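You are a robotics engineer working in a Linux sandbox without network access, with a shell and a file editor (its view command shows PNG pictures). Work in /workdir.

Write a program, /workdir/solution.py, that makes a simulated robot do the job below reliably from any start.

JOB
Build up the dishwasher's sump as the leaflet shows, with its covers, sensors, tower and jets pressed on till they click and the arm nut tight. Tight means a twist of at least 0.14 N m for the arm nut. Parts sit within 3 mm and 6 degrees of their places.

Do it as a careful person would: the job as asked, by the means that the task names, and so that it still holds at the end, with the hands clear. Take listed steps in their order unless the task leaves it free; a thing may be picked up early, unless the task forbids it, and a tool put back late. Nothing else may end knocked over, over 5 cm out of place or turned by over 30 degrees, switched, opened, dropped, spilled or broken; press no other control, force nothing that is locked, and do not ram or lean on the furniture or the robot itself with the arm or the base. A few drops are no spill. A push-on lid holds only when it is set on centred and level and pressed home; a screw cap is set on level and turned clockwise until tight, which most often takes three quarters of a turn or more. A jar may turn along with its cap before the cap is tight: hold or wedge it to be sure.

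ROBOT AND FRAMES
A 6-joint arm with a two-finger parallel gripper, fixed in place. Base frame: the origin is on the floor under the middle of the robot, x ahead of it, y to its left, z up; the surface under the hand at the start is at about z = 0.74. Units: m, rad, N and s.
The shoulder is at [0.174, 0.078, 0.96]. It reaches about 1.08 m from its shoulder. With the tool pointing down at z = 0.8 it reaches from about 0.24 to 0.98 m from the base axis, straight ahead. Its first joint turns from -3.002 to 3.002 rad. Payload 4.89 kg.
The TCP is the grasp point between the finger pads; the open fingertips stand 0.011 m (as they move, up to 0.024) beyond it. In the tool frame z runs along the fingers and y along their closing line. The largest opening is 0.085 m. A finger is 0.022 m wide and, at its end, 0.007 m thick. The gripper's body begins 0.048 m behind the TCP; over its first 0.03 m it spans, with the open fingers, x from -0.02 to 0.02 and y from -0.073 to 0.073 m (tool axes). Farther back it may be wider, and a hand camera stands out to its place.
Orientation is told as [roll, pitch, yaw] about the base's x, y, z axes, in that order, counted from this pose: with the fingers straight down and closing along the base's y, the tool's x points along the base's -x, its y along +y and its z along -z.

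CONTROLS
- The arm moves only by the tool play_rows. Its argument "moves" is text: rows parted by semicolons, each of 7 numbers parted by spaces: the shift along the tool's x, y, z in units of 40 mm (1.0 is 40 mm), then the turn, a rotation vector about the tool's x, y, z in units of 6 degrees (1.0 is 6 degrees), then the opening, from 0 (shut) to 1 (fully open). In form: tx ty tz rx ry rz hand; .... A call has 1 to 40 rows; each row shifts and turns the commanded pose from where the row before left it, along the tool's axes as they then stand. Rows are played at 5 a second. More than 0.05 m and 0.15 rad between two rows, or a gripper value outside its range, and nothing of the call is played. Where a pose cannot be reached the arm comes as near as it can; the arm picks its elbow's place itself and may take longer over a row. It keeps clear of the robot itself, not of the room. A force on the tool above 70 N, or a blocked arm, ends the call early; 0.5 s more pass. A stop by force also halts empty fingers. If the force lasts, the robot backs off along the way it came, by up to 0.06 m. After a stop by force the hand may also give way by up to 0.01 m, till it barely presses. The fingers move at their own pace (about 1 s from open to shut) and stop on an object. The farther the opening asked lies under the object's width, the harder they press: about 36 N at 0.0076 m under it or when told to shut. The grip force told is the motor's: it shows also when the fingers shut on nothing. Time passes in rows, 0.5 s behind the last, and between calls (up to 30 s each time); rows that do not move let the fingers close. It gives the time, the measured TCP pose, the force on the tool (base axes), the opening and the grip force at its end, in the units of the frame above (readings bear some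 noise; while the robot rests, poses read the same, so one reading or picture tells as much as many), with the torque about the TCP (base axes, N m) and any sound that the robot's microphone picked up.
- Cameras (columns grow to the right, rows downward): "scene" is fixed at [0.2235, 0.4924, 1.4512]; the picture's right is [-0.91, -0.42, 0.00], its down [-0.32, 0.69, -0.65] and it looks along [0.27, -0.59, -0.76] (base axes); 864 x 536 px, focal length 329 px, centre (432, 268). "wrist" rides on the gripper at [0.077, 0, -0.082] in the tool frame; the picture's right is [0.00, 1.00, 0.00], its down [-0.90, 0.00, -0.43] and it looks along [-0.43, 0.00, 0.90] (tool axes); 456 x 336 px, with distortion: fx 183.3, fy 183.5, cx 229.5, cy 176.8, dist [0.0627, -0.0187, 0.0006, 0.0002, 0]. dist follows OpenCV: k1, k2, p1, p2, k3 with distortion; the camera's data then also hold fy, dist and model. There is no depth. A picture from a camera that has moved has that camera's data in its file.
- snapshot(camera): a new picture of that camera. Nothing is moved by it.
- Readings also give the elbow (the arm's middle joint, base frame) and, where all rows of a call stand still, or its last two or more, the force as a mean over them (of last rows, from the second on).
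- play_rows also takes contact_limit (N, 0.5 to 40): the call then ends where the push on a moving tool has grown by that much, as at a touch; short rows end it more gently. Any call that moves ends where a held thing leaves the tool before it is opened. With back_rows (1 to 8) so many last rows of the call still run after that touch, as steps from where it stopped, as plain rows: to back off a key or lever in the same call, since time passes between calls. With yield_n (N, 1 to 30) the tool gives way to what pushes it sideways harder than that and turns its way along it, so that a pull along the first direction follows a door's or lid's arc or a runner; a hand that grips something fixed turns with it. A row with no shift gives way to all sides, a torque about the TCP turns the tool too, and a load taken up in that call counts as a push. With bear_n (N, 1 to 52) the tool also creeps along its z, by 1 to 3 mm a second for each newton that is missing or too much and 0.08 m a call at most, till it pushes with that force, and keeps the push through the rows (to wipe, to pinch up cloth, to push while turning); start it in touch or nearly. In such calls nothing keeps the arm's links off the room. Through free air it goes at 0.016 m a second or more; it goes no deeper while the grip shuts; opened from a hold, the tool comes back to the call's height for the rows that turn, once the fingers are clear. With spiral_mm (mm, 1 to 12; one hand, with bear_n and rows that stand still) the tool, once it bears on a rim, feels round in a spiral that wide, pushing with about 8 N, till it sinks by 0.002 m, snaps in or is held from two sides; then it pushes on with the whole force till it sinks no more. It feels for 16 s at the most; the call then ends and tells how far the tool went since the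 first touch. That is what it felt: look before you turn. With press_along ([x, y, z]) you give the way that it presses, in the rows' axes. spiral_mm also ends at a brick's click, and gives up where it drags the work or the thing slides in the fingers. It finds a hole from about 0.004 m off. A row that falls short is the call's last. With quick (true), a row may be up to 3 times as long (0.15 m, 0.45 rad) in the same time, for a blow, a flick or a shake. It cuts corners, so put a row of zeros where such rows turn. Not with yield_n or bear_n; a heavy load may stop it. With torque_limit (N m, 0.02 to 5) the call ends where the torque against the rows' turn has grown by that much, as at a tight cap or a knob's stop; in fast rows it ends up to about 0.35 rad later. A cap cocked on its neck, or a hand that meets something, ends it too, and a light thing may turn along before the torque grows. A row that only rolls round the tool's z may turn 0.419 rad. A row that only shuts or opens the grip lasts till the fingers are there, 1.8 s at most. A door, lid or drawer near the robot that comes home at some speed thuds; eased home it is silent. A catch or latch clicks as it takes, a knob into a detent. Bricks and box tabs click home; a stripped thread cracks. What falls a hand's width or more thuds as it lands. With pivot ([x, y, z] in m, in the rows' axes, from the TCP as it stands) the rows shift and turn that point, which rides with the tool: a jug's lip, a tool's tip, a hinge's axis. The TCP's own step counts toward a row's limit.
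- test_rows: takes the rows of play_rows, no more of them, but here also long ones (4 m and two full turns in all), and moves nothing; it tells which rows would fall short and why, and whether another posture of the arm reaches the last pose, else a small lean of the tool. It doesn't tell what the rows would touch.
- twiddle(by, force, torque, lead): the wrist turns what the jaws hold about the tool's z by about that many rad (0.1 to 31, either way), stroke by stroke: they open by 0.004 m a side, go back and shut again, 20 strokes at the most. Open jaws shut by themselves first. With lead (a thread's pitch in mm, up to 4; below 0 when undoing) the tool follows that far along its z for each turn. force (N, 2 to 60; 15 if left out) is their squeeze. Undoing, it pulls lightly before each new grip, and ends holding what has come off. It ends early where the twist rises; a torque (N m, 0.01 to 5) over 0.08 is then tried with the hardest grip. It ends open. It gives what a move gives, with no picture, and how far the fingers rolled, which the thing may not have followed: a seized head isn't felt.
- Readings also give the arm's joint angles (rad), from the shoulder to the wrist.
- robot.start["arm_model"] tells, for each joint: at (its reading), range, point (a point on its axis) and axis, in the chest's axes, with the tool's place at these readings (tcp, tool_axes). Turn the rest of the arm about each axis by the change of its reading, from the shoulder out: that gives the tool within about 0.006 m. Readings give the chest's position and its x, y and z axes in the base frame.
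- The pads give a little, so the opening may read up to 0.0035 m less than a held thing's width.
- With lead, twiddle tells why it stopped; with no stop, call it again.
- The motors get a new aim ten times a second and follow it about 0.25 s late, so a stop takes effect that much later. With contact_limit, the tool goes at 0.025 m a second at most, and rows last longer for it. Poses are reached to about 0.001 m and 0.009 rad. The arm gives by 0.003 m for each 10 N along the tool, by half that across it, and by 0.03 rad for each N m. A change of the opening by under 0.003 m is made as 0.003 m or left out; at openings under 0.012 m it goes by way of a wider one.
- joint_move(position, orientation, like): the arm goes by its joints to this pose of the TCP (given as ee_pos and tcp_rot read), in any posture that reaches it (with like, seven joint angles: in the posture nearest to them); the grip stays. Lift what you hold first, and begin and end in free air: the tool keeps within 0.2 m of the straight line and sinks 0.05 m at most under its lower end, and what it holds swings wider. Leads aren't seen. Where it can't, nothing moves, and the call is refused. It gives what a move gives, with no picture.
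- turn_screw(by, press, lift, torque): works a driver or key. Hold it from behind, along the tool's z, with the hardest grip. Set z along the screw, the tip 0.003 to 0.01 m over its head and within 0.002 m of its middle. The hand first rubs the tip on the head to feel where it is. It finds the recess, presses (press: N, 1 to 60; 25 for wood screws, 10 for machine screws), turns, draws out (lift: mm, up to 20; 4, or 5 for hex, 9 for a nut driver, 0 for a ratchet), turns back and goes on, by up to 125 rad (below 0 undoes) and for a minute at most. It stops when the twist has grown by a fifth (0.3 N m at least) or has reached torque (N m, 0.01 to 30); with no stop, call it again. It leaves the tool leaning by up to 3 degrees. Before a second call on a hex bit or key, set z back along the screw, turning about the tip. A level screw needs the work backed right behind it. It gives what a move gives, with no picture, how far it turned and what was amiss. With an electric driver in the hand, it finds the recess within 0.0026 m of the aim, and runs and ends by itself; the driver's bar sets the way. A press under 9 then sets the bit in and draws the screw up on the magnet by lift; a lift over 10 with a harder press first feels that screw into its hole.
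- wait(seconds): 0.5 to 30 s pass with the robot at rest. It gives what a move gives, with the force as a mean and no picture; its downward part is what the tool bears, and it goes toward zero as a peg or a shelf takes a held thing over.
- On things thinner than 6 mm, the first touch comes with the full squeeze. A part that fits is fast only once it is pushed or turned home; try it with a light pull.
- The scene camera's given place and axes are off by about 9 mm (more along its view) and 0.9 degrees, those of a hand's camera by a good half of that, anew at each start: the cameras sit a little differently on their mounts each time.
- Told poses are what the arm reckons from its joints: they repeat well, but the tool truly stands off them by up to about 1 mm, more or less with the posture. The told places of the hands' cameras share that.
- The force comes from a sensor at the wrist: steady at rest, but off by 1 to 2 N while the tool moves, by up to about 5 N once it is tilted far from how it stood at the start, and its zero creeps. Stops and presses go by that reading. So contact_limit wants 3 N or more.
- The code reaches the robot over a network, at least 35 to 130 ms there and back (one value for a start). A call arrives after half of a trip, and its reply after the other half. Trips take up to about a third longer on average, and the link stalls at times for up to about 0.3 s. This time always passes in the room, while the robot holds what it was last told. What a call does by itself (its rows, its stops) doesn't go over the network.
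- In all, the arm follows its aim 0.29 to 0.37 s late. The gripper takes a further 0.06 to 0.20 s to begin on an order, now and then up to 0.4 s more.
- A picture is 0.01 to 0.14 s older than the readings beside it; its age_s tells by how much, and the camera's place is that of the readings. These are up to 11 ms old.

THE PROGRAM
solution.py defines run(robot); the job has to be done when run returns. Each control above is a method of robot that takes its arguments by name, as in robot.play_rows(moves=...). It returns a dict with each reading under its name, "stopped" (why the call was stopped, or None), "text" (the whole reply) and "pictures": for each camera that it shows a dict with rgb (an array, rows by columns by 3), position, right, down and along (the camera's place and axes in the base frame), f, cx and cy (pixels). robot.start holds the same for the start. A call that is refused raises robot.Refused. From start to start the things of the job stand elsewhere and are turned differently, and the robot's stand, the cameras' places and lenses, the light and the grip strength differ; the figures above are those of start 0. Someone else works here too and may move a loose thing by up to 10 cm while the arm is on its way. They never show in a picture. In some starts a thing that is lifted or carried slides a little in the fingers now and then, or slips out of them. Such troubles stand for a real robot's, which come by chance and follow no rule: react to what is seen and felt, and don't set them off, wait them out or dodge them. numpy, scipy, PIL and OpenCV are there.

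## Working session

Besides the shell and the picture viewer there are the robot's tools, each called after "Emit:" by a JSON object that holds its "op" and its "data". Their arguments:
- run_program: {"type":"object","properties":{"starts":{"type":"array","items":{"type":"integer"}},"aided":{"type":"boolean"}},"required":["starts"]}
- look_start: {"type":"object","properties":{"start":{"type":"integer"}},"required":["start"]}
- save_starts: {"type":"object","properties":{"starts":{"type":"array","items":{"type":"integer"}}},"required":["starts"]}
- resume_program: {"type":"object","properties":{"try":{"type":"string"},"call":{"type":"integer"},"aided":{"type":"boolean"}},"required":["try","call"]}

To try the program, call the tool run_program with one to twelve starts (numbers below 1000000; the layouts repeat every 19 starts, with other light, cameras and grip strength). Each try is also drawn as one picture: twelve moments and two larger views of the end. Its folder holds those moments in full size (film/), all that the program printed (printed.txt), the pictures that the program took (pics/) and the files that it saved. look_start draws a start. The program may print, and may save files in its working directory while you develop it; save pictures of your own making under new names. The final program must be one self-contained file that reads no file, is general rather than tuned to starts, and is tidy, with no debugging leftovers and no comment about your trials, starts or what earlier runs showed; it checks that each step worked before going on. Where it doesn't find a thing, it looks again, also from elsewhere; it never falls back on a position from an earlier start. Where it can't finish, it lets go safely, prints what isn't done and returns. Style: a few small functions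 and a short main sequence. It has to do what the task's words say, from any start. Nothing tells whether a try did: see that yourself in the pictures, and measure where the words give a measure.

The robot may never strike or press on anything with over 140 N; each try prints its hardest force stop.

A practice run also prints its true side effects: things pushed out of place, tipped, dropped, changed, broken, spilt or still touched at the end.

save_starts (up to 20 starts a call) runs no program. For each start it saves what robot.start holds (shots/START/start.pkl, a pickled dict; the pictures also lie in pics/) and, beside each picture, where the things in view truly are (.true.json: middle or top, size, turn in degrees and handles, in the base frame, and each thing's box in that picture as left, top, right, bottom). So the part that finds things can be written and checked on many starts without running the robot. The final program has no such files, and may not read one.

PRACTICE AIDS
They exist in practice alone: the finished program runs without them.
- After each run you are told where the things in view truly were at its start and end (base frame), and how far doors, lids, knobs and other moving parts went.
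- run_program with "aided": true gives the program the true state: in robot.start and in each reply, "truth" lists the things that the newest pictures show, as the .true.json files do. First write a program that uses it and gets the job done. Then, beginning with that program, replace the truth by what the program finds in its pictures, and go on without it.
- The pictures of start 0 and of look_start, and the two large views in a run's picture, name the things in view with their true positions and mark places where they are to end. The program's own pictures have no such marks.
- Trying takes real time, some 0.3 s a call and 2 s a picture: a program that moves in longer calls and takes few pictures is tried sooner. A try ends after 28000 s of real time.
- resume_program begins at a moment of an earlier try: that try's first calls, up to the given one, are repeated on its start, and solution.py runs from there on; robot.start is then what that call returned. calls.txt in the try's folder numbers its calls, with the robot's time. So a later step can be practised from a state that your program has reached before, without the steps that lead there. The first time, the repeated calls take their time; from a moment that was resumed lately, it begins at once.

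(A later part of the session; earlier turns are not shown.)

Emit:
{"op": "run_program", "data": {"starts": [112,113,114,115,116,117,118,119,120,121,122,123]}}

```text
start 112: the program ran to its end; ended at 767 s after 406 calls; force stops 0; side effects: none; picture: runs/032_start112/film.png
truly, at the start (base frame, m): dishwasher sump middle [0.635, 0.285, 0.767], turned -86.0 degrees; check valve middle [0.675, -0.02, 0.757], turned 92.0 degrees; drain rotor middle [0.74, 0.062, 0.758], turned -61.0 degrees; flood float middle [0.655, 0.065, 0.754], turned -90.0 degrees; diverter gear middle [0.818, -0.117, 0.748], turned -90.0 degrees; diverter disc middle [0.818, -0.045, 0.751], turned -90.0 degrees; fine filter middle [0.701, 0.591, 0.768], turned 11.0 degrees; flat screen middle [0.805, 0.54, 0.758], turned -90.0 degrees; coarse filter middle [0.685, 0.498, 0.766], turned -90.0 degrees; arm bearing middle [0.592, 0.6, 0.747], turned -90.0 degrees; short spray arm middle [0.71, 0.668, 0.755], turned 0.0 degrees; valve cap middle [0.673, -0.245, 0.75], turned 35.0 degrees; drain cover middle [0.73, 0.005, 0.754], turned -90.0 degrees; float stop middle [0.703, -0.093, 0.751], turned 38.0 degrees; soil sensor middle [0.782, -0.207, 0.753], turned -42.0 degrees; heat probe middle [0.621, 0.007, 0.751], turned -27.0 degrees
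truly, at the end (base frame, m): dishwasher sump middle [0.635, 0.285, 0.767], turned -86.0 degrees; flood float middle [0.708, 0.254, 0.77], turned -91.0 degrees; fine filter middle [0.629, 0.361, 0.785], turned 15.0 degrees; flat screen middle [0.631, 0.328, 0.802], turned -85.0 degrees; coarse filter middle [0.629, 0.361, 0.805], turned -85.0 degrees; short spray arm middle [0.634, 0.285, 0.845], turned -85.0 degrees; valve cap middle [0.672, 0.187, 0.782], turned 40.0 degrees; drain cover middle [0.594, 0.193, 0.783], turned -86.0 degrees; float stop middle [0.707, 0.254, 0.792], turned 43.0 degrees; soil sensor middle [0.564, 0.274, 0.775], turned -38.0 degrees; heat probe middle [0.559, 0.339, 0.776], turned -32.0 degrees; spray tower middle [0.635, 0.285, 0.816], turned -87.0 degrees; arm nut middle [0.635, 0.285, 0.858], turned -47.0 degrees; end jet middle [0.644, 0.164, 0.855], turned 96.0 degrees; end jet middle [0.624, 0.407, 0.855], turned -84.0 degrees; blue valve tray middle [0.71, -0.02, 0.747], turned -90.0 degrees
The sump is built up.

start 113: the program ran to its end; ended at 854 s after 413 calls; force stops 0; side effects: none; picture: runs/032_start113/film.png
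truly, at the start (base frame, m): dishwasher sump middle [0.699, 0.335, 0.767], turned -83.0 degrees; check valve middle [0.695, -0.136, 0.753], turned 87.0 degrees; drain rotor middle [0.762, 0.109, 0.758], turned 155.0 degrees; flood float middle [0.705, 0.115, 0.754], turned -90.0 degrees; diverter gear middle [0.868, -0.067, 0.748], turned -90.0 degrees; diverter disc middle [0.868, 0.005, 0.751], turned -90.0 degrees; fine filter middle [0.701, 0.647, 0.768], turned -90.0 degrees; flat screen middle [0.855, 0.59, 0.758], turned -90.0 degrees; coarse filter middle [0.748, 0.549, 0.766], turned -6.0 degrees; arm bearing middle [0.642, 0.65, 0.747], turned -90.0 degrees; short spray arm middle [0.76, 0.718, 0.755], turned 0.0 degrees; valve cap middle [0.748, -0.053, 0.754], turned -120.0 degrees; drain cover middle [0.78, 0.055, 0.754], turned -90.0 degrees; float stop middle [0.811, -0.186, 0.747], turned 25.0 degrees; soil sensor middle [0.786, -0.005, 0.757], turned 100.0 degrees; heat probe middle [0.753, -0.169, 0.747], turned -67.0 degrees
truly, at the end (base frame, m): dishwasher sump middle [0.699, 0.335, 0.767], turned -83.0 degrees; flood float middle [0.774, 0.308, 0.77], turned -83.0 degrees; fine filter middle [0.69, 0.41, 0.785], turned -88.0 degrees; flat screen middle [0.694, 0.378, 0.802], turned -83.0 degrees; coarse filter middle [0.69, 0.41, 0.805], turned -83.0 degrees; short spray arm middle [0.698, 0.335, 0.845], turned 98.0 degrees; valve cap middle [0.742, 0.239, 0.782], turned -113.0 degrees; drain cover middle [0.663, 0.241, 0.783], turned -83.0 degrees; float stop middle [0.773, 0.308, 0.792], turned 32.0 degrees; soil sensor middle [0.628, 0.32, 0.775], turned 108.0 degrees; heat probe middle [0.62, 0.385, 0.776], turned -68.0 degrees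; spray tower middle [0.699, 0.335, 0.816], turned -85.0 degrees; arm nut middle [0.699, 0.335, 0.858], turned -122.0 degrees; end jet middle [0.715, 0.214, 0.855], turned -110.0 degrees; end jet middle [0.682, 0.456, 0.855], turned -82.0 degrees; blue valve tray middle [0.76, 0.03, 0.747], turned -90.0 degrees
arm bearing: it slipped out of the fingers
The sump is built up.

start 114: the program ran to its end; ended at 772 s after 406 calls; force stops 0; side effects: none; picture: runs/032_start114/film.png
truly, at the start (base frame, m): dishwasher sump middle [0.648, 0.182, 0.767], turned -87.0 degrees; check valve middle [0.612, -0.233, 0.757], turned 26.0 degrees; drain rotor middle [0.73, -0.028, 0.758], turned -90.0 degrees; flood float middle [0.664, -0.013, 0.754], turned 49.0 degrees; diverter gear middle [0.824, -0.283, 0.744], turned 13.0 degrees; diverter disc middle [0.818, -0.145, 0.751], turned -90.0 degrees; fine filter middle [0.671, 0.481, 0.768], turned -109.0 degrees; flat screen middle [0.805, 0.44, 0.758], turned -90.0 degrees; coarse filter middle [0.685, 0.398, 0.766], turned -90.0 degrees; arm bearing middle [0.59, 0.519, 0.747], turned 93.0 degrees; short spray arm middle [0.71, 0.568, 0.755], turned 0.0 degrees; valve cap middle [0.767, -0.32, 0.75], turned -39.0 degrees; drain cover middle [0.727, -0.111, 0.754], turned 169.0 degrees; float stop middle [0.668, -0.299, 0.747], turned 151.0 degrees; soil sensor middle [0.708, -0.231, 0.757], turned -3.0 degrees; heat probe middle [0.72, -0.19, 0.751], turned 80.0 degrees
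truly, at the end (base frame, m): dishwasher sump middle [0.648, 0.182, 0.767], turned -87.0 degrees; flood float middle [0.72, 0.15, 0.77], turned 51.0 degrees; fine filter middle [0.645, 0.258, 0.785], turned -106.0 degrees; flat screen middle [0.646, 0.226, 0.802], turned -87.0 degrees; coarse filter middle [0.645, 0.258, 0.805], turned -87.0 degrees; short spray arm middle [0.647, 0.183, 0.845], turned -87.0 degrees; valve cap middle [0.683, 0.084, 0.782], turned -36.0 degrees; drain cover middle [0.604, 0.092, 0.783], turned 169.0 degrees; float stop middle [0.719, 0.15, 0.792], turned 154.0 degrees; soil sensor middle [0.576, 0.174, 0.775], turned 0.0 degrees; heat probe middle [0.573, 0.239, 0.776], turned 166.0 degrees; spray tower middle [0.648, 0.182, 0.816], turned -89.0 degrees; arm nut middle [0.648, 0.182, 0.858], turned -41.0 degrees; end jet middle [0.654, 0.061, 0.855], turned -109.0 degrees; end jet middle [0.64, 0.305, 0.855], turned -81.0 degrees; blue valve tray middle [0.71, -0.12, 0.747], turned -90.0 degrees
The sump is built up.

start 115: the program ran to its end; ended at 778 s after 399 calls; force stops 0; side effects: none; picture: runs/032_start115/film.png
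truly, at the start (base frame, m): dishwasher sump middle [0.742, 0.284, 0.767], turned -85.0 degrees; check valve middle [0.78, -0.035, 0.757], turned -139.0 degrees; drain rotor middle [0.816, 0.085, 0.758], turned 19.0 degrees; flood float middle [0.755, 0.065, 0.754], turned -90.0 degrees; diverter gear middle [0.918, -0.117, 0.748], turned -90.0 degrees; diverter disc middle [0.918, -0.045, 0.751], turned -90.0 degrees; fine filter middle [0.785, 0.585, 0.768], turned -90.0 degrees; flat screen middle [0.905, 0.54, 0.758], turned -90.0 degrees; coarse filter middle [0.785, 0.498, 0.766], turned -90.0 degrees; arm bearing middle [0.718, 0.597, 0.747], turned 76.0 degrees; short spray arm middle [0.81, 0.668, 0.755], turned 0.0 degrees; valve cap middle [0.91, -0.205, 0.75], turned 49.0 degrees; drain cover middle [0.83, 0.005, 0.754], turned -90.0 degrees; float stop middle [0.854, -0.205, 0.747], turned -148.0 degrees; soil sensor middle [0.726, -0.054, 0.757], turned -134.0 degrees; heat probe middle [0.793, -0.072, 0.751], turned -91.0 degrees
truly, at the end (base frame, m): dishwasher sump middle [0.742, 0.284, 0.767], turned -85.0 degrees; flood float middle [0.815, 0.254, 0.77], turned -85.0 degrees; fine filter middle [0.735, 0.36, 0.785], turned -100.0 degrees; flat screen middle [0.738, 0.327, 0.802], turned -85.0 degrees; coarse filter middle [0.735, 0.361, 0.805], turned -85.0 degrees; short spray arm middle [0.741, 0.284, 0.845], turned 95.0 degrees; valve cap middle [0.78, 0.187, 0.782], turned 51.0 degrees; drain cover middle [0.702, 0.192, 0.783], turned -85.0 degrees; float stop middle [0.815, 0.254, 0.792], turned -145.0 degrees; soil sensor middle [0.671, 0.273, 0.775], turned -148.0 degrees; heat probe middle [0.665, 0.338, 0.776], turned -81.0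 degrees; spray tower middle [0.742, 0.284, 0.816], turned -102.0 degrees; arm nut middle [0.742, 0.284, 0.858], turned -16.0 degrees; end jet middle [0.752, 0.163, 0.855], turned -87.0 degrees; end jet middle [0.731, 0.406, 0.855], turned -55.0 degrees; blue valve tray middle [0.81, -0.02, 0.747], turned -90.0 degrees
The sump is built up.

start 116: the program ran to its end; ended at 767 s after 411 calls; force stops 0; side effects: none; picture: runs/032_start116/film.png
truly, at the start (base frame, m): dishwasher sump middle [0.656, 0.188, 0.767], turned -95.0 degrees; check valve middle [0.613, -0.173, 0.757], turned -75.0 degrees; drain rotor middle [0.73, -0.028, 0.758], turned -90.0 degrees; flood float middle [0.655, -0.035, 0.754], turned -90.0 degrees; diverter gear middle [0.818, -0.217, 0.748], turned -90.0 degrees; diverter disc middle [0.818, -0.145, 0.751], turned -90.0 degrees; fine filter middle [0.681, 0.488, 0.768], turned -89.0 degrees; flat screen middle [0.802, 0.445, 0.758], turned -89.0 degrees; coarse filter middle [0.708, 0.391, 0.766], turned -112.0 degrees; arm bearing middle [0.604, 0.368, 0.747], turned -105.0 degrees; short spray arm middle [0.705, 0.572, 0.755], turned 1.0 degrees; valve cap middle [0.683, -0.204, 0.754], turned -106.0 degrees; drain cover middle [0.73, -0.095, 0.754], turned -90.0 degrees; float stop middle [0.732, -0.312, 0.747], turned 168.0 degrees; soil sensor middle [0.722, -0.146, 0.757], turned 89.0 degrees; heat probe middle [0.618, -0.296, 0.747], turned -110.0 degrees
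truly, at the end (base frame, m): dishwasher sump middle [0.656, 0.188, 0.767], turned -95.0 degrees; flood float middle [0.722, 0.145, 0.77], turned -95.0 degrees; fine filter middle [0.663, 0.264, 0.785], turned -95.0 degrees; flat screen middle [0.66, 0.231, 0.802], turned -95.0 degrees; coarse filter middle [0.663, 0.264, 0.805], turned -95.0 degrees; short spray arm middle [0.656, 0.188, 0.845], turned 85.0 degrees; valve cap middle [0.676, 0.085, 0.782], turned -112.0 degrees; drain cover middle [0.6, 0.105, 0.783], turned -96.0 degrees; float stop middle [0.722, 0.145, 0.792], turned 162.0 degrees; soil sensor middle [0.584, 0.189, 0.775], turned 84.0 degrees; heat probe middle [0.59, 0.254, 0.776], turned -111.0 degrees; spray tower middle [0.656, 0.188, 0.816], turned -102.0 degrees; arm nut middle [0.656, 0.188, 0.858], turned -74.0 degrees; end jet middle [0.646, 0.067, 0.855], turned -131.0 degrees; end jet middle [0.666, 0.31, 0.855], turned -94.0 degrees; blue valve tray middle [0.71, -0.12, 0.747], turned -90.0 degrees
The sump is built up.

start 117: the program ran to its end; ended at 933 s after 460 calls; force stops 0; side effects: none; picture: runs/032_start117/film.png
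truly, at the start (base frame, m): dishwasher sump middle [0.697, 0.241, 0.767], turned -86.0 degrees; check valve middle [0.685, -0.259, 0.753], turned 163.0 degrees; drain rotor middle [0.78, 0.022, 0.758], turned -90.0 degrees; flood float middle [0.704, -0.03, 0.754], turned 58.0 degrees; diverter gear middle [0.868, -0.167, 0.748], turned -90.0 degrees; diverter disc middle [0.868, -0.095, 0.751], turned -90.0 degrees; fine filter middle [0.735, 0.535, 0.768], turned -90.0 degrees; flat screen middle [0.855, 0.49, 0.758], turned -90.0 degrees; coarse filter middle [0.745, 0.463, 0.766], turned 91.0 degrees; arm bearing middle [0.658, 0.547, 0.747], turned 106.0 degrees; short spray arm middle [0.76, 0.618, 0.755], turned 0.0 degrees; valve cap middle [0.813, -0.287, 0.75], turned -33.0 degrees; drain cover middle [0.78, -0.045, 0.754], turned -90.0 degrees; float stop middle [0.726, -0.102, 0.751], turned -32.0 degrees; soil sensor middle [0.749, -0.242, 0.753], turned -18.0 degrees; heat probe middle [0.69, -0.085, 0.751], turned 169.0 degrees
truly, at the end (base frame, m): dishwasher sump middle [0.697, 0.241, 0.767], turned -86.0 degrees; flood float middle [0.77, 0.21, 0.77], turned 61.0 degrees; fine filter middle [0.693, 0.317, 0.785], turned -86.0 degrees; flat screen middle [0.695, 0.284, 0.802], turned -86.0 degrees; coarse filter middle [0.693, 0.317, 0.805], turned 94.0 degrees; short spray arm middle [0.697, 0.242, 0.845], turned -85.0 degrees; valve cap middle [0.734, 0.143, 0.782], turned -30.0 degrees; drain cover middle [0.656, 0.15, 0.783], turned -86.0 degrees; float stop middle [0.77, 0.21, 0.792], turned -27.0 degrees; soil sensor middle [0.626, 0.231, 0.775], turned -13.0 degrees; heat probe middle [0.621, 0.296, 0.776], turned 169.0 degrees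; spray tower middle [0.697, 0.241, 0.816], turned -87.0 degrees; arm nut middle [0.697, 0.241, 0.858], turned -174.0 degrees; end jet middle [0.687, 0.363, 0.855], turned -143.0 degrees; end jet middle [0.707, 0.12, 0.855], turned -85.0 degrees; blue valve tray middle [0.76, -0.07, 0.747], turned -90.0 degrees
drain rotor: it slipped out of the fingers
The sump is built up.

start 118: the program ran to its end; ended at 806 s after 402 calls; force stops 0; side effects: none; picture: runs/032_start118/film.png
truly, at the start (base frame, m): dishwasher sump middle [0.628, 0.384, 0.767], turned -93.0 degrees; check valve middle [0.629, 0.069, 0.757], turned -119.0 degrees; drain rotor middle [0.73, 0.172, 0.758], turned -90.0 degrees; flood float middle [0.603, 0.165, 0.754], turned 102.0 degrees; diverter gear middle [0.818, -0.017, 0.748], turned -90.0 degrees; diverter disc middle [0.818, 0.055, 0.751], turned -90.0 degrees; fine filter middle [0.685, 0.685, 0.768], turned -90.0 degrees; flat screen middle [0.805, 0.64, 0.758], turned -90.0 degrees; coarse filter middle [0.685, 0.598, 0.766], turned -90.0 degrees; arm bearing middle [0.628, 0.566, 0.747], turned 9.0 degrees; short spray arm middle [0.71, 0.768, 0.755], turned 0.0 degrees; valve cap middle [0.701, -0.103, 0.75], turned -30.0 degrees; drain cover middle [0.73, 0.105, 0.754], turned -90.0 degrees; float stop middle [0.62, -0.008, 0.751], turned -177.0 degrees; soil sensor middle [0.698, -0.002, 0.757], turned -53.0 degrees; heat probe middle [0.621, -0.081, 0.747], turned -46.0 degrees
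truly, at the end (base frame, m): dishwasher sump middle [0.628, 0.384, 0.767], turned -93.0 degrees; flood float middle [0.697, 0.345, 0.77], turned 100.0 degrees; fine filter middle [0.632, 0.46, 0.785], turned -93.0 degrees; flat screen middle [0.63, 0.427, 0.801], turned -93.0 degrees; coarse filter middle [0.632, 0.46, 0.805], turned -93.0 degrees; short spray arm middle [0.628, 0.384, 0.845], turned 88.0 degrees; valve cap middle [0.654, 0.283, 0.782], turned -33.0 degrees; drain cover middle [0.576, 0.298, 0.783], turned -93.0 degrees; float stop middle [0.697, 0.345, 0.792], turned -178.0 degrees; soil sensor middle [0.556, 0.382, 0.775], turned -56.0 degrees; heat probe middle [0.559, 0.447, 0.776], turned -62.0 degrees; spray tower middle [0.628, 0.384, 0.816], turned -92.0 degrees; arm nut middle [0.628, 0.384, 0.858], turned 124.0 degrees; end jet middle [0.631, 0.506, 0.855], turned -147.0 degrees; end jet middle [0.624, 0.263, 0.855], turned -92.0 degrees; blue valve tray middle [0.71, 0.08, 0.747], turned -90.0 degrees
The sump is built up.

start 119: the program ran to its end; ended at 780 s after 426 calls; force stops 0; side effects: none; picture: runs/032_start119/film.png
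truly, at the start (base frame, m): dishwasher sump middle [0.668, 0.274, 0.767], turned -86.0 degrees; check valve middle [0.653, -0.173, 0.753], turned 13.0 degrees; drain rotor middle [0.73, 0.072, 0.758], turned -90.0 degrees; flood float middle [0.655, 0.065, 0.754], turned -90.0 degrees; diverter gear middle [0.771, -0.201, 0.744], turned 170.0 degrees; diverter disc middle [0.818, -0.045, 0.751], turned -90.0 degrees; fine filter middle [0.685, 0.585, 0.768], turned -90.0 degrees; flat screen middle [0.805, 0.54, 0.758], turned -90.0 degrees; coarse filter middle [0.685, 0.498, 0.766], turned -90.0 degrees; arm bearing middle [0.592, 0.6, 0.747], turned -90.0 degrees; short spray arm middle [0.71, 0.668, 0.755], turned 0.0 degrees; valve cap middle [0.717, -0.202, 0.75], turned 85.0 degrees; drain cover middle [0.73, -0.03, 0.754], turned 9.0 degrees; float stop middle [0.709, -0.133, 0.751], turned -56.0 degrees; soil sensor middle [0.608, -0.162, 0.753], turned -22.0 degrees; heat probe middle [0.639, -0.23, 0.747], turned -42.0 degrees
truly, at the end (base frame, m): dishwasher sump middle [0.668, 0.274, 0.767], turned -86.0 degrees; flood float middle [0.74, 0.242, 0.77], turned -86.0 degrees; fine filter middle [0.663, 0.349, 0.785], turned -86.0 degrees; flat screen middle [0.665, 0.316, 0.802], turned -86.0 degrees; coarse filter middle [0.663, 0.349, 0.805], turned -87.0 degrees; short spray arm middle [0.667, 0.273, 0.845], turned -86.0 degrees; valve cap middle [0.705, 0.176, 0.782], turned 74.0 degrees; drain cover middle [0.626, 0.182, 0.783], turned -2.0 degrees; float stop middle [0.74, 0.242, 0.792], turned -70.0 degrees; soil sensor middle [0.596, 0.264, 0.775], turned -18.0 degrees; heat probe middle [0.592, 0.328, 0.776], turned -46.0 degrees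; spray tower middle [0.668, 0.274, 0.816], turned -88.0 degrees; arm nut middle [0.668, 0.274, 0.858], turned -34.0 degrees; end jet middle [0.658, 0.395, 0.855], turned 174.0 degrees; end jet middle [0.676, 0.152, 0.855], turned -72.0 degrees; blue valve tray middle [0.71, -0.02, 0.747], turned -90.0 degrees
diverter disc: it does not sit right
The sump is built up.

start 120: the program ran to its end; ended at 939 s after 452 calls; force stops 0; side effects: none; picture: runs/032_start120/film.png
truly, at the start (base frame, m): dishwasher sump middle [0.668, 0.279, 0.767], turned 12.0 degrees; check valve middle [0.78, -0.06, 0.757], turned -90.0 degrees; drain rotor middle [0.78, 0.072, 0.758], turned -90.0 degrees; flood float middle [0.654, 0.052, 0.754], turned 175.0 degrees; diverter gear middle [0.868, -0.117, 0.748], turned -90.0 degrees; diverter disc middle [0.868, -0.045, 0.751], turned -90.0 degrees; fine filter middle [0.735, 0.585, 0.768], turned -90.0 degrees; flat screen middle [0.855, 0.54, 0.758], turned -90.0 degrees; coarse filter middle [0.735, 0.498, 0.766], turned -90.0 degrees; arm bearing middle [0.626, 0.589, 0.747], turned -46.0 degrees; short spray arm middle [0.76, 0.668, 0.755], turned 0.0 degrees; valve cap middle [0.753, -0.114, 0.754], turned -40.0 degrees; drain cover middle [0.78, 0.005, 0.754], turned -90.0 degrees; float stop middle [0.67, -0.046, 0.751], turned 81.0 degrees; soil sensor middle [0.689, -0.109, 0.757], turned 54.0 degrees; heat probe middle [0.815, -0.241, 0.747], turned -146.0 degrees
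truly, at the end (base frame, m): dishwasher sump middle [0.668, 0.279, 0.767], turned 12.0 degrees; flood float middle [0.69, 0.355, 0.77], turned 172.0 degrees; fine filter middle [0.593, 0.264, 0.785], turned -94.0 degrees; flat screen middle [0.626, 0.271, 0.802], turned 12.0 degrees; coarse filter middle [0.592, 0.264, 0.805], turned -169.0 degrees; short spray arm middle [0.668, 0.279, 0.845], turned 12.0 degrees; valve cap middle [0.76, 0.329, 0.782], turned -43.0 degrees; drain cover middle [0.764, 0.25, 0.783], turned -93.0 degrees; float stop middle [0.689, 0.355, 0.792], turned 78.0 degrees; soil sensor middle [0.688, 0.21, 0.775], turned 51.0 degrees; heat probe middle [0.625, 0.196, 0.776], turned -124.0 degrees; arm nut middle [0.668, 0.279, 0.858], turned -97.0 degrees; end jet middle [0.549, 0.254, 0.855], turned 131.0 degrees; end jet middle [0.787, 0.304, 0.855], turned -47.0 degrees; sump leaflet middle [1.032, 0.356, 0.873], turned -92.0 degrees; blue filter tray middle [0.76, 0.58, 0.746], turned -90.0 degrees
drain rotor: the hand has no room to take it
The sump is built up.

start 121: the program ran to its end; ended at 805 s after 434 calls; force stops 0; side effects: none; picture: runs/032_start121/film.png
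truly, at the start (base frame, m): dishwasher sump middle [0.655, 0.197, 0.767], turned 168.0 degrees; check valve middle [0.857, -0.307, 0.753], turned 171.0 degrees; drain rotor middle [0.78, -0.028, 0.758], turned -90.0 degrees; flood float middle [0.705, -0.035, 0.754], turned -90.0 degrees; diverter gear middle [0.868, -0.217, 0.748], turned -90.0 degrees; diverter disc middle [0.868, -0.145, 0.751], turned -90.0 degrees; fine filter middle [0.766, 0.491, 0.768], turned -91.0 degrees; flat screen middle [0.855, 0.44, 0.758], turned -90.0 degrees; coarse filter middle [0.735, 0.398, 0.766], turned -90.0 degrees; arm bearing middle [0.642, 0.5, 0.747], turned -90.0 degrees; short spray arm middle [0.76, 0.568, 0.755], turned 0.0 degrees; valve cap middle [0.669, -0.284, 0.75], turned 29.0 degrees; drain cover middle [0.78, -0.095, 0.754], turned -90.0 degrees; float stop middle [0.718, -0.202, 0.751], turned 109.0 degrees; soil sensor middle [0.665, -0.169, 0.757], turned 54.0 degrees; heat probe middle [0.726, -0.15, 0.751], turned 28.0 degrees
truly, at the end (base frame, m): dishwasher sump middle [0.655, 0.197, 0.767], turned 168.0 degrees; flood float middle [0.606, 0.135, 0.77], turned -86.0 degrees; fine filter middle [0.73, 0.182, 0.785], turned -87.0 degrees; flat screen middle [0.698, 0.189, 0.802], turned 169.0 degrees; coarse filter middle [0.73, 0.182, 0.805], turned 169.0 degrees; short spray arm middle [0.656, 0.197, 0.845], turned -11.0 degrees; valve cap middle [0.551, 0.188, 0.782], turned 32.0 degrees; drain cover middle [0.579, 0.262, 0.783], turned -87.0 degrees; float stop middle [0.606, 0.136, 0.792], turned 113.0 degrees; soil sensor middle [0.665, 0.269, 0.775], turned 57.0 degrees; heat probe middle [0.729, 0.255, 0.776], turned -22.0 degrees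; spray tower middle [0.655, 0.197, 0.816], turned -88.0 degrees; arm nut middle [0.655, 0.197, 0.858], turned 147.0 degrees; end jet middle [0.536, 0.22, 0.855], turned 108.0 degrees; end jet middle [0.776, 0.173, 0.855], turned -87.0 degrees; blue filter tray middle [0.76, 0.48, 0.746], turned -90.0 degrees
The sump is built up.

start 122: the program ran to its end; ended at 780 s after 409 calls; force stops 0; side effects: none; picture: runs/032_start122/film.png
truly, at the start (base frame, m): dishwasher sump middle [0.682, 0.179, 0.767], turned -94.0 degrees; check valve middle [0.82, -0.295, 0.753], turned -81.0 degrees; drain rotor middle [0.772, -0.013, 0.758], turned -31.0 degrees; flood float middle [0.705, -0.035, 0.754], turned -90.0 degrees; diverter gear middle [0.868, -0.217, 0.748], turned -90.0 degrees; diverter disc middle [0.868, -0.145, 0.751], turned -90.0 degrees; fine filter middle [0.735, 0.485, 0.768], turned -90.0 degrees; flat screen middle [0.855, 0.44, 0.758], turned -90.0 degrees; coarse filter middle [0.762, 0.388, 0.766], turned 80.0 degrees; arm bearing middle [0.66, 0.472, 0.747], turned -62.0 degrees; short spray arm middle [0.76, 0.568, 0.755], turned 0.0 degrees; valve cap middle [0.695, -0.277, 0.75], turned 78.0 degrees; drain cover middle [0.78, -0.095, 0.754], turned -90.0 degrees; float stop middle [0.86, -0.327, 0.747], turned -21.0 degrees; soil sensor middle [0.74, -0.148, 0.757], turned 72.0 degrees; heat probe middle [0.706, -0.338, 0.747], turned -137.0 degrees
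truly, at the end (base frame, m): dishwasher sump middle [0.682, 0.179, 0.767], turned -94.0 degrees; flood float middle [0.749, 0.137, 0.77], turned -95.0 degrees; flat screen middle [0.685, 0.222, 0.801], turned -95.0 degrees; coarse filter middle [0.688, 0.255, 0.805], turned 86.0 degrees; short spray arm middle [0.681, 0.179, 0.845], turned 85.0 degrees; valve cap middle [0.704, 0.077, 0.783], turned 89.0 degrees; drain cover middle [0.628, 0.095, 0.783], turned -94.0 degrees; float stop middle [0.749, 0.138, 0.792], turned -24.0 degrees; soil sensor middle [0.61, 0.18, 0.775], turned 68.0 degrees; heat probe middle [0.615, 0.244, 0.776], turned -139.0 degrees; spray tower middle [0.682, 0.179, 0.816], turned -94.0 degrees; arm nut middle [0.682, 0.179, 0.858], turned 78.0 degrees; end jet middle [0.671, 0.058, 0.855], turned -95.0 degrees; blue valve tray middle [0.76, -0.12, 0.747], turned -90.0 degrees; sump leaflet middle [1.035, 0.169, 0.873], turned -87.0 degrees
The sump is built up.

start 123: the program ran to its end; ended at 814 s after 423 calls; force stops 1, the hardest at 70 N; side effects: none; picture: runs/032_start123/film.png
truly, at the start (base frame, m): dishwasher sump middle [0.746, 0.18, 0.767], turned 91.0 degrees; check valve middle [0.819, -0.191, 0.757], turned 5.0 degrees; drain rotor middle [0.842, -0.006, 0.758], turned 114.0 degrees; flood float middle [0.719, -0.014, 0.754], turned -174.0 degrees; diverter gear middle [0.918, -0.217, 0.748], turned -90.0 degrees; diverter disc middle [0.918, -0.145, 0.751], turned -90.0 degrees; fine filter middle [0.775, 0.484, 0.768], turned -90.0 degrees; flat screen middle [0.895, 0.44, 0.758], turned -90.0 degrees; coarse filter middle [0.776, 0.397, 0.766], turned -90.0 degrees; arm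 bearing middle [0.837, 0.378, 0.747], turned -11.0 degrees; short spray arm middle [0.8, 0.568, 0.755], turned 0.0 degrees; valve cap middle [0.788, -0.317, 0.75], turned -132.0 degrees; drain cover middle [0.83, -0.095, 0.754], turned -90.0 degrees; float stop middle [0.711, -0.186, 0.751], turned 84.0 degrees; soil sensor middle [0.89, -0.346, 0.753], turned -114.0 degrees; heat probe middle [0.72, -0.232, 0.751], turned 29.0 degrees
truly, at the end (base frame, m): dishwasher sump middle [0.746, 0.18, 0.767], turned 91.0 degrees; flood float middle [0.676, 0.215, 0.77], turned -172.0 degrees; fine filter middle [0.748, 0.104, 0.785], turned -89.0 degrees; flat screen middle [0.747, 0.137, 0.802], turned 91.0 degrees; coarse filter middle [0.748, 0.104, 0.805], turned -89.0 degrees; short spray arm middle [0.746, 0.181, 0.845], turned 91.0 degrees; valve cap middle [0.714, 0.28, 0.782], turned -131.0 degrees; drain cover middle [0.792, 0.269, 0.783], turned -91.0 degrees; float stop middle [0.675, 0.215, 0.792], turned 85.0 degrees; soil sensor middle [0.818, 0.187, 0.775], turned -113.0 degrees; heat probe middle [0.819, 0.122, 0.776], turned -42.0 degrees; spray tower middle [0.746, 0.18, 0.816], turned -91.0 degrees; arm nut middle [0.746, 0.18, 0.858], turned 97.0 degrees; end jet middle [0.744, 0.303, 0.855], turned -99.0 degrees; end jet middle [0.747, 0.059, 0.855], turned -89.0 degrees; blue filter tray middle [0.8, 0.48, 0.746], turned -90.0 degrees
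diverter disc: it does not sit right
The sump is built up.
```

View /workdir/runs/032_start122/film.png

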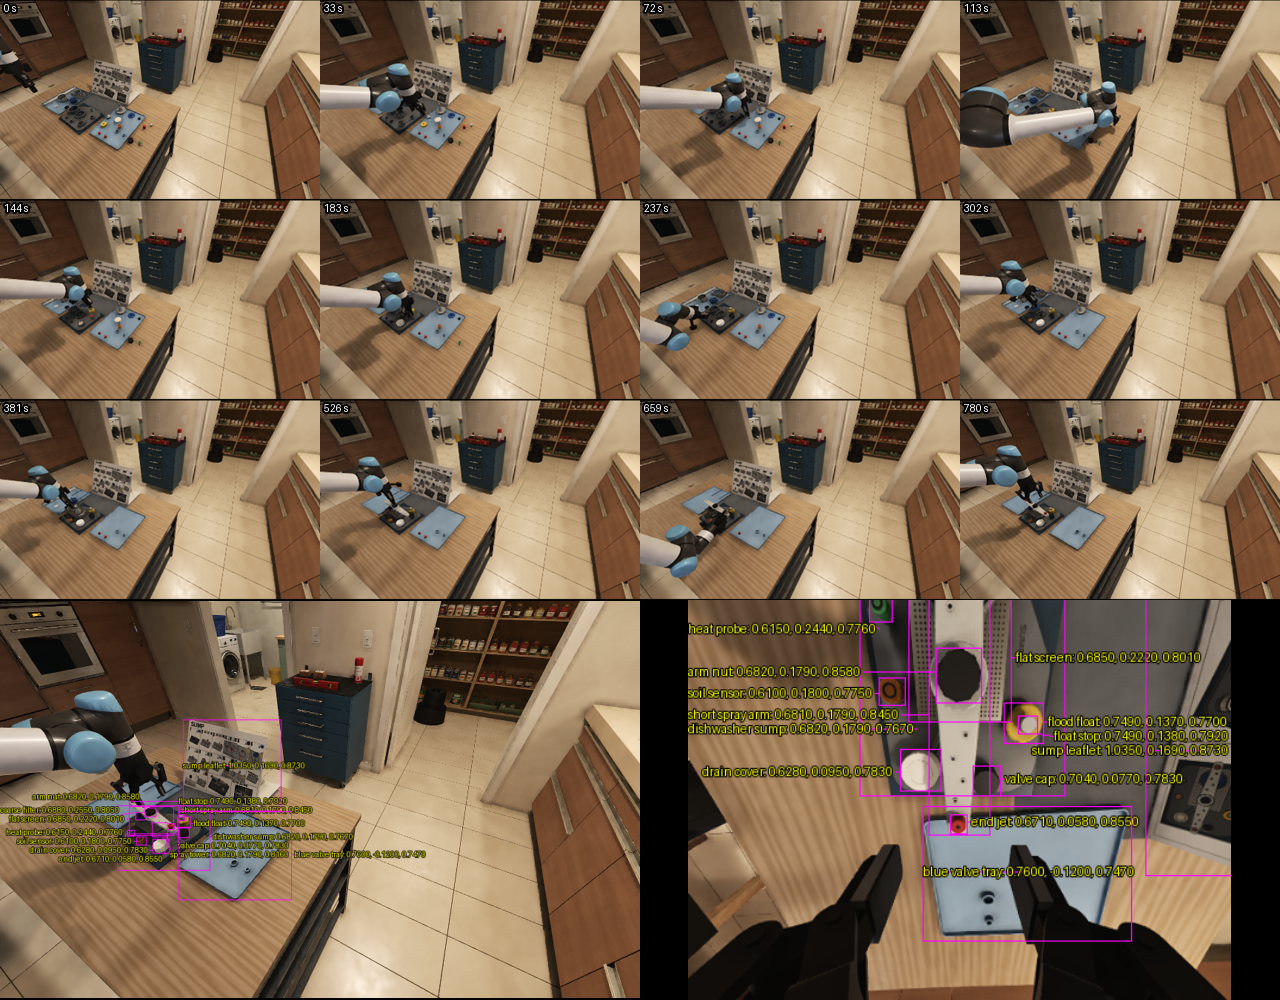

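```bash
cd /workdir; cp solution.py tmp/solution_run032.py; ls runs/032_start122 runs/032_start122/film; cat runs/032_start122/printed.txt; tail -30 runs/032_start122/calls.txt | cut -c1-220
```

```text
runs/032_start122:
calls.txt
film
film.png
pics
printed.txt
solution.py

runs/032_start122/film:
00_0s.png
01_33s.png
02_72s.png
03_113s.png
04_144s.png
05_183s.png
06_237s.png
07_302s.png
08_381s.png
09_526s.png
10_659s.png
11_780s.png
The sump is built up.
380 716.9 s play_rows
381 720.0 s play_rows
382 737.2 s play_rows
383 738.5 s play_rows
384 740.5 s play_rows
385 742.8 s play_rows
386 747.2 s joint_move
387 749.9 s play_rows
388 750.0 s snapshot
389 752.1 s play_rows
390 754.0 s play_rows
391 755.4 s play_rows
392 757.7 s play_rows
393 758.9 s play_rows
394 760.3 s play_rows
395 761.6 s play_rows
396 762.8 s play_rows
397 762.8 s snapshot
398 765.0 s play_rows
399 766.9 s play_rows
400 768.1 s play_rows
401 770.4 s play_rows
402 771.5 s play_rows
403 772.9 s play_rows
404 774.3 s play_rows
405 775.4 s play_rows
406 775.5 s snapshot
407 777.2 s play_rows
408 778.7 s play_rows
409 780.1 s play_rows
```

```bash
cd /workdir; for s in 122 120; do ls runs/032_start$s/pics | grep png | tail -6; done; python - <<'E'
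import cv2,glob,numpy as np
rows=[]
for s in (122,120):
    fs=sorted(glob.glob(f'runs/032_start{s}/pics/*wrist*.png'))[-5:]
    rows.append(np.hstack([cv2.imread(f) for f in fs[-4:]]))
cv2.imwrite('tmp/late.png',np.vstack(rows))
E
```

```text
409_wrist.png
411_wrist.png
421_wrist.png
434_wrist.png
443_wrist.png
452_wrist.png
451_wrist.png
464_wrist.png
469_wrist.png
474_wrist.png
487_wrist.png
496_wrist.png
```

View /workdir/tmp/late.png

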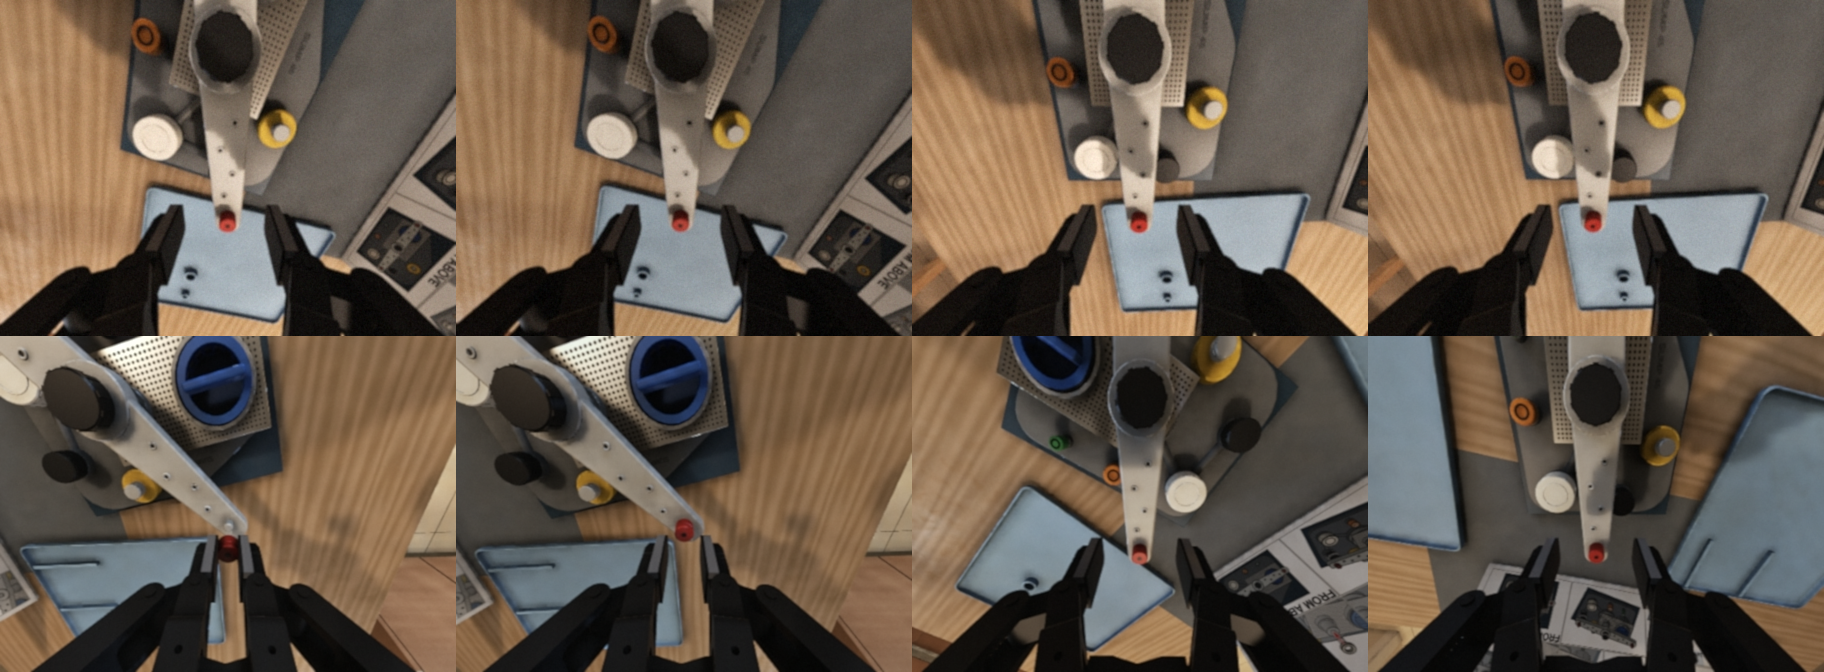

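```bash
cd /workdir; cat src/1b_parts.py | sed -n 1,99p; for s in 119 123; do echo; ls runs/032_start$s/pics | grep png | tr '\n' ' ' | sed 's/_wrist.png//g'; done
```

```text
# ---------------------------------------------------------------- what the leaflet shows

@dataclass(eq=False)
class Thing:
    name: str
    shape: Shape
    colour: str = None
    seat: tuple = None      # where its foot belongs, in the sump's axes
    entry: float = 0.0      # the height at which its foot meets what guides it there
    band: tuple = None      # the fingers take it between these heights, over this width, this far off its middle
    period: int = 0         # it looks the same after this turn; 0 if it is round
    skews: tuple = None     # the hand's turns against it that give a grip; None for any
    clicks: bool = False
    bare: float = 0.0       # below this height it doesn't have its colour
    propped: float = 0.0    # it may lie this high on a rack
    spare: tuple = ()       # further bands of a wide part, good only for setting it aside
    place: np.ndarray = None
    grip: object = None     # how it is held while it is carried
    astray: tuple = ()      # where it fell or was pushed; from then on it may lie in any way
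    bias: tuple = (0, 0)    # it is set this far beside its stud, once it has tipped off to the other side
    fitted: bool = False

    @property
    def wide(self):
        return self.shape.radius > 60

    @cached_property
    def inner(self):
        """Points just inside the coloured part of a small thing."""
        points = self.shape.corners[(self.shape.corners[:, 2] >= self.bare) & (self.shape.radius < 30)]
        return (0.7 * points + 0.3 * points.mean(0))[::1 + len(points) // 30] if len(points) else points


def sump():
    prisms = [(0, 7.5, 0, 0, 0, 135, 102.5), (7.5, 20, 30, 2.3, 1.8, 92, 63.5), (20, 55, 33.9, -76), (20, 39, 32.5),
              (20, 32, 35.7), (20, 40, 18.7, 88, -48), (20, 32, 22.5, 88, -48), (20, 40, 12, 100, 30),
              (20, 32, 16.3, 100, 30), (20, 32, 11.8, 5, -72), (20, 32, 7.8, -60, -72), (20, 55, 3.5, 36, 70)]
    holes = [(20, 55, 29.9, -76), (20, 39, 29.1), (20, 40, 16, 88, -48), (20, 40, 9.5, 100, 30),
             (20, 32, 8.6, 5, -72), (20, 32, 4.7, -60, -72)]
    return Thing("sump", Shape(prisms, holes), "dark", period=360)


def parts():
    """The loose parts in the leaflet's order."""
    blades = [(19, 27.5, 4), (19, 27.5, 0, 0, 0, 13, 1.2), (19, 27.5, 0, 0, 0, 1.2, 13)]
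    studs = [(14, 22, 4, 122), (14, 22, 4, -122)]
    jet = Shape([(0, 13, 7.5)], [(9, 13, 2.1), (0, 9, 4.3)])
    return [
        Thing("flood float", Shape([(0, 19.3, 20)], [(0, 19.3, 4.5)]), "yellow", (36, 70, 20), 55, (5, 19.3, 40, 0)),
        Thing("drain rotor", Shape([(0, 17, 8), (17, 19, 13.5), *blades]), "white", (88, -48, 20), 40,
              (21.2, 27.5, 26.5, 0), 90, (0, 90, 180, 270), bare=17),
        Thing("check valve", Shape([(0, 26, 8.7)]), "red", (100, 30, 20), 40, (21, 26, 17.4, 0)),
        Thing("float stop", Shape([(0, 14, 8.3)], [(0, 10, 3.8)]), "white", (36, 70, 45), 55, (3, 14, 16.6, 0),
              clicks=True),
        Thing("drain cover", Shape([(0, 21, 22.5)], [(0, 18, 19)]), "white", (88, -48, 32), 48, (5, 21, 45, 0),
              clicks=True),
        Thing("valve cap", Shape([(0, 19.7, 16)], [(0, 17, 12.3)]), "black", (100, 30, 32), 46,
              (5, 19.7, 32, 0), clicks=True),
        Thing("heat probe", Shape([(0, 10, 4.3), (10, 28, 7)]), "green", (-60, -72, 22.3), 32, (14, 28, 14, 0),
              clicks=True, bare=10),
        Thing("soil sensor", Shape([(0, 11, 8), (11, 27.3, 11.3)], [(27, 27.3, 7)]), "orange", (5, -72, 21), 32,
              (14, 27.3, 22.6, 0), clicks=True),
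        Thing("diverter gear", Shape([(0, 9, 9.6)], [(0, 9, 4)]), "black", (0, 0, 20), 41, (2, 9, 19, 0)),
        Thing("diverter disc", Shape([(0, 4, 27.5), (4, 14, 7.8)],
                                     [(1, 4, 5.8, 18), (1, 4, 5.8, -11.6, 13.8), (1, 14, 3.3)]),
              "blue", (0, 0, 29), 41, (6, 14, 15.8, 0), 360),
        Thing("spray tower", Shape([(0, 17.5, 36.5), (17.5, 22, 17.2), (22, 56, 12.75), (56, 88.4, 5.75)]), "grey",
              (0, 0, 32), 44, (32, 56, 25.5, 0), clicks=True),
        Thing("fine filter", Shape([(0, 49, 29)], [(0, 49, 25.8)]), "dark", (-76, 0, 20), 55, (37, 49, 58, 0)),
        Thing("flat screen", Shape([(0, 2, 0, 0, 0, 75, 43), (2, 13, 33.5, -34), (2, 13, 17.2, 42)],
                                   [(1, 13, 30, -34), (1, 13, 13.3, 42)]), "steel", (-42, 0, 55), 121,
              (4, 13, 67, -34), 360, (90, 75, 105, -90, -75, -105), propped=8, spare=((4, 13, 34.4, 42),)),
        Thing("coarse filter", Shape([(0, 26, 24), (26, 29, 29), (29, 43.5, 0, 0, 0, 23, 3)], [(28, 29, 22.5)]), "blue",
              (-76, 0, 43), 69, (32, 43.5, 6, 0), 180, (0, 180)),
        Thing("arm bearing", Shape([(0, 6, 12.8)], [(0, 6, 6.3)]), "white", (0, 0, 88), 121, (0.6, 6, 25.6, 0)),
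        Thing("spray arm", Shape([(0, 16.3, 21.7), (0, 14, 10, 0, 0, 130, 8, 0.05), *studs], [(0, 16.3, 6.5)]),
              "white", (0, 0, 94), 121, (3, 16.3, 43.6, 0), 180, (0, 15, -15, 180, 165, 195),
              spare=tuple((2, 14, 37 - abs(aside) / 10, aside) for aside in (45, -45, 70, -70, 95, -95))),
        Thing("arm nut", Shape([(0, 15.3, 14.8)], [(0, 12, 6.2)]), "black", (0, 0, 120.5), 121, (3, 15.3, 29.8, 0)),
        Thing("first end jet", jet, "red", (122, 0, 108.3), 116, (3, 13, 15, 0), clicks=True),
        Thing("second end jet", jet, "red", (-122, 0, 108.3), 116, (3, 13, 15, 0), clicks=True),
    ]


def tray():
    return Thing("tray", Shape([(0, 12, 13, 0, 0, 137, 117)], [(4, 12, 10.5, 0, 0, 137, 117)]), "pale blue", period=180)


def holders():
    """The two sockets that one of the trays has, in that tray's axes."""
    return Thing("holders", Shape([(4, 15, 7.8, -55, -93), (4, 15, 11.8, -55, -35)],
                                  [(4, 15, 4.7, -55, -93), (4, 15, 8.6, -55, -35)]))


def rack():
    """The two rails that the other tray has."""
    return Thing("rack", Shape([(4, 12, 0, 96, y, 51, 3) for y in (10, -90)]))

000_scene.png 000 002 005 007 010 012 015 017 019 022 024 026 029 034 040 043 049 055 058 064 070 073 079 096 100 111 121 126 140 150 152 159 170 176 186 192 197 199 205 210 215 217 223 229 231 237 248 253 258 260 265 271 277 282 287 290 295 300 302 307 313 315 321 331 392 401 403 408 414 427 432 437 439 449 462 471 
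000_scene.png 000 002 005 007 010 012 015 017 019 022 024 026 029 035 043 046 052 058 061 067 075 077 084 095 106 109 113 126 131 144 146 153 165 174 180 192 202 208 214 216 222 227 232 234 241 246 248 254 264 274 278 284 286 290 296 301 307 312 314 319 325 328 332 338 340 345 351 412 421 424 429 434 447 452 457 470 
```

```bash
cd /workdir; python - <<'E'
import cv2,glob,numpy as np
def sheet(s,ids,name):
    ims=[]
    for i in ids:
        im=cv2.imread(f'runs/032_start{s}/pics/{i:03d}_wrist.png'); cv2.putText(im,f'{s}:{i}',(5,20),0,0.6,(0,255,255),2); ims.append(im)
    while len(ims)%4: ims.append(ims[0]*0)
    cv2.imwrite(name,np.vstack([np.hstack(ims[i:i+4]) for i in range(0,len(ims),4)]))
sheet(119,[199,205,210,215,217,223,229,231,237,248,253,258],'tmp/a.png')
sheet(123,[202,208,214,216,222,227,232,234,241,246,248,254],'tmp/b.png')
E
```

```text
(no output)
```

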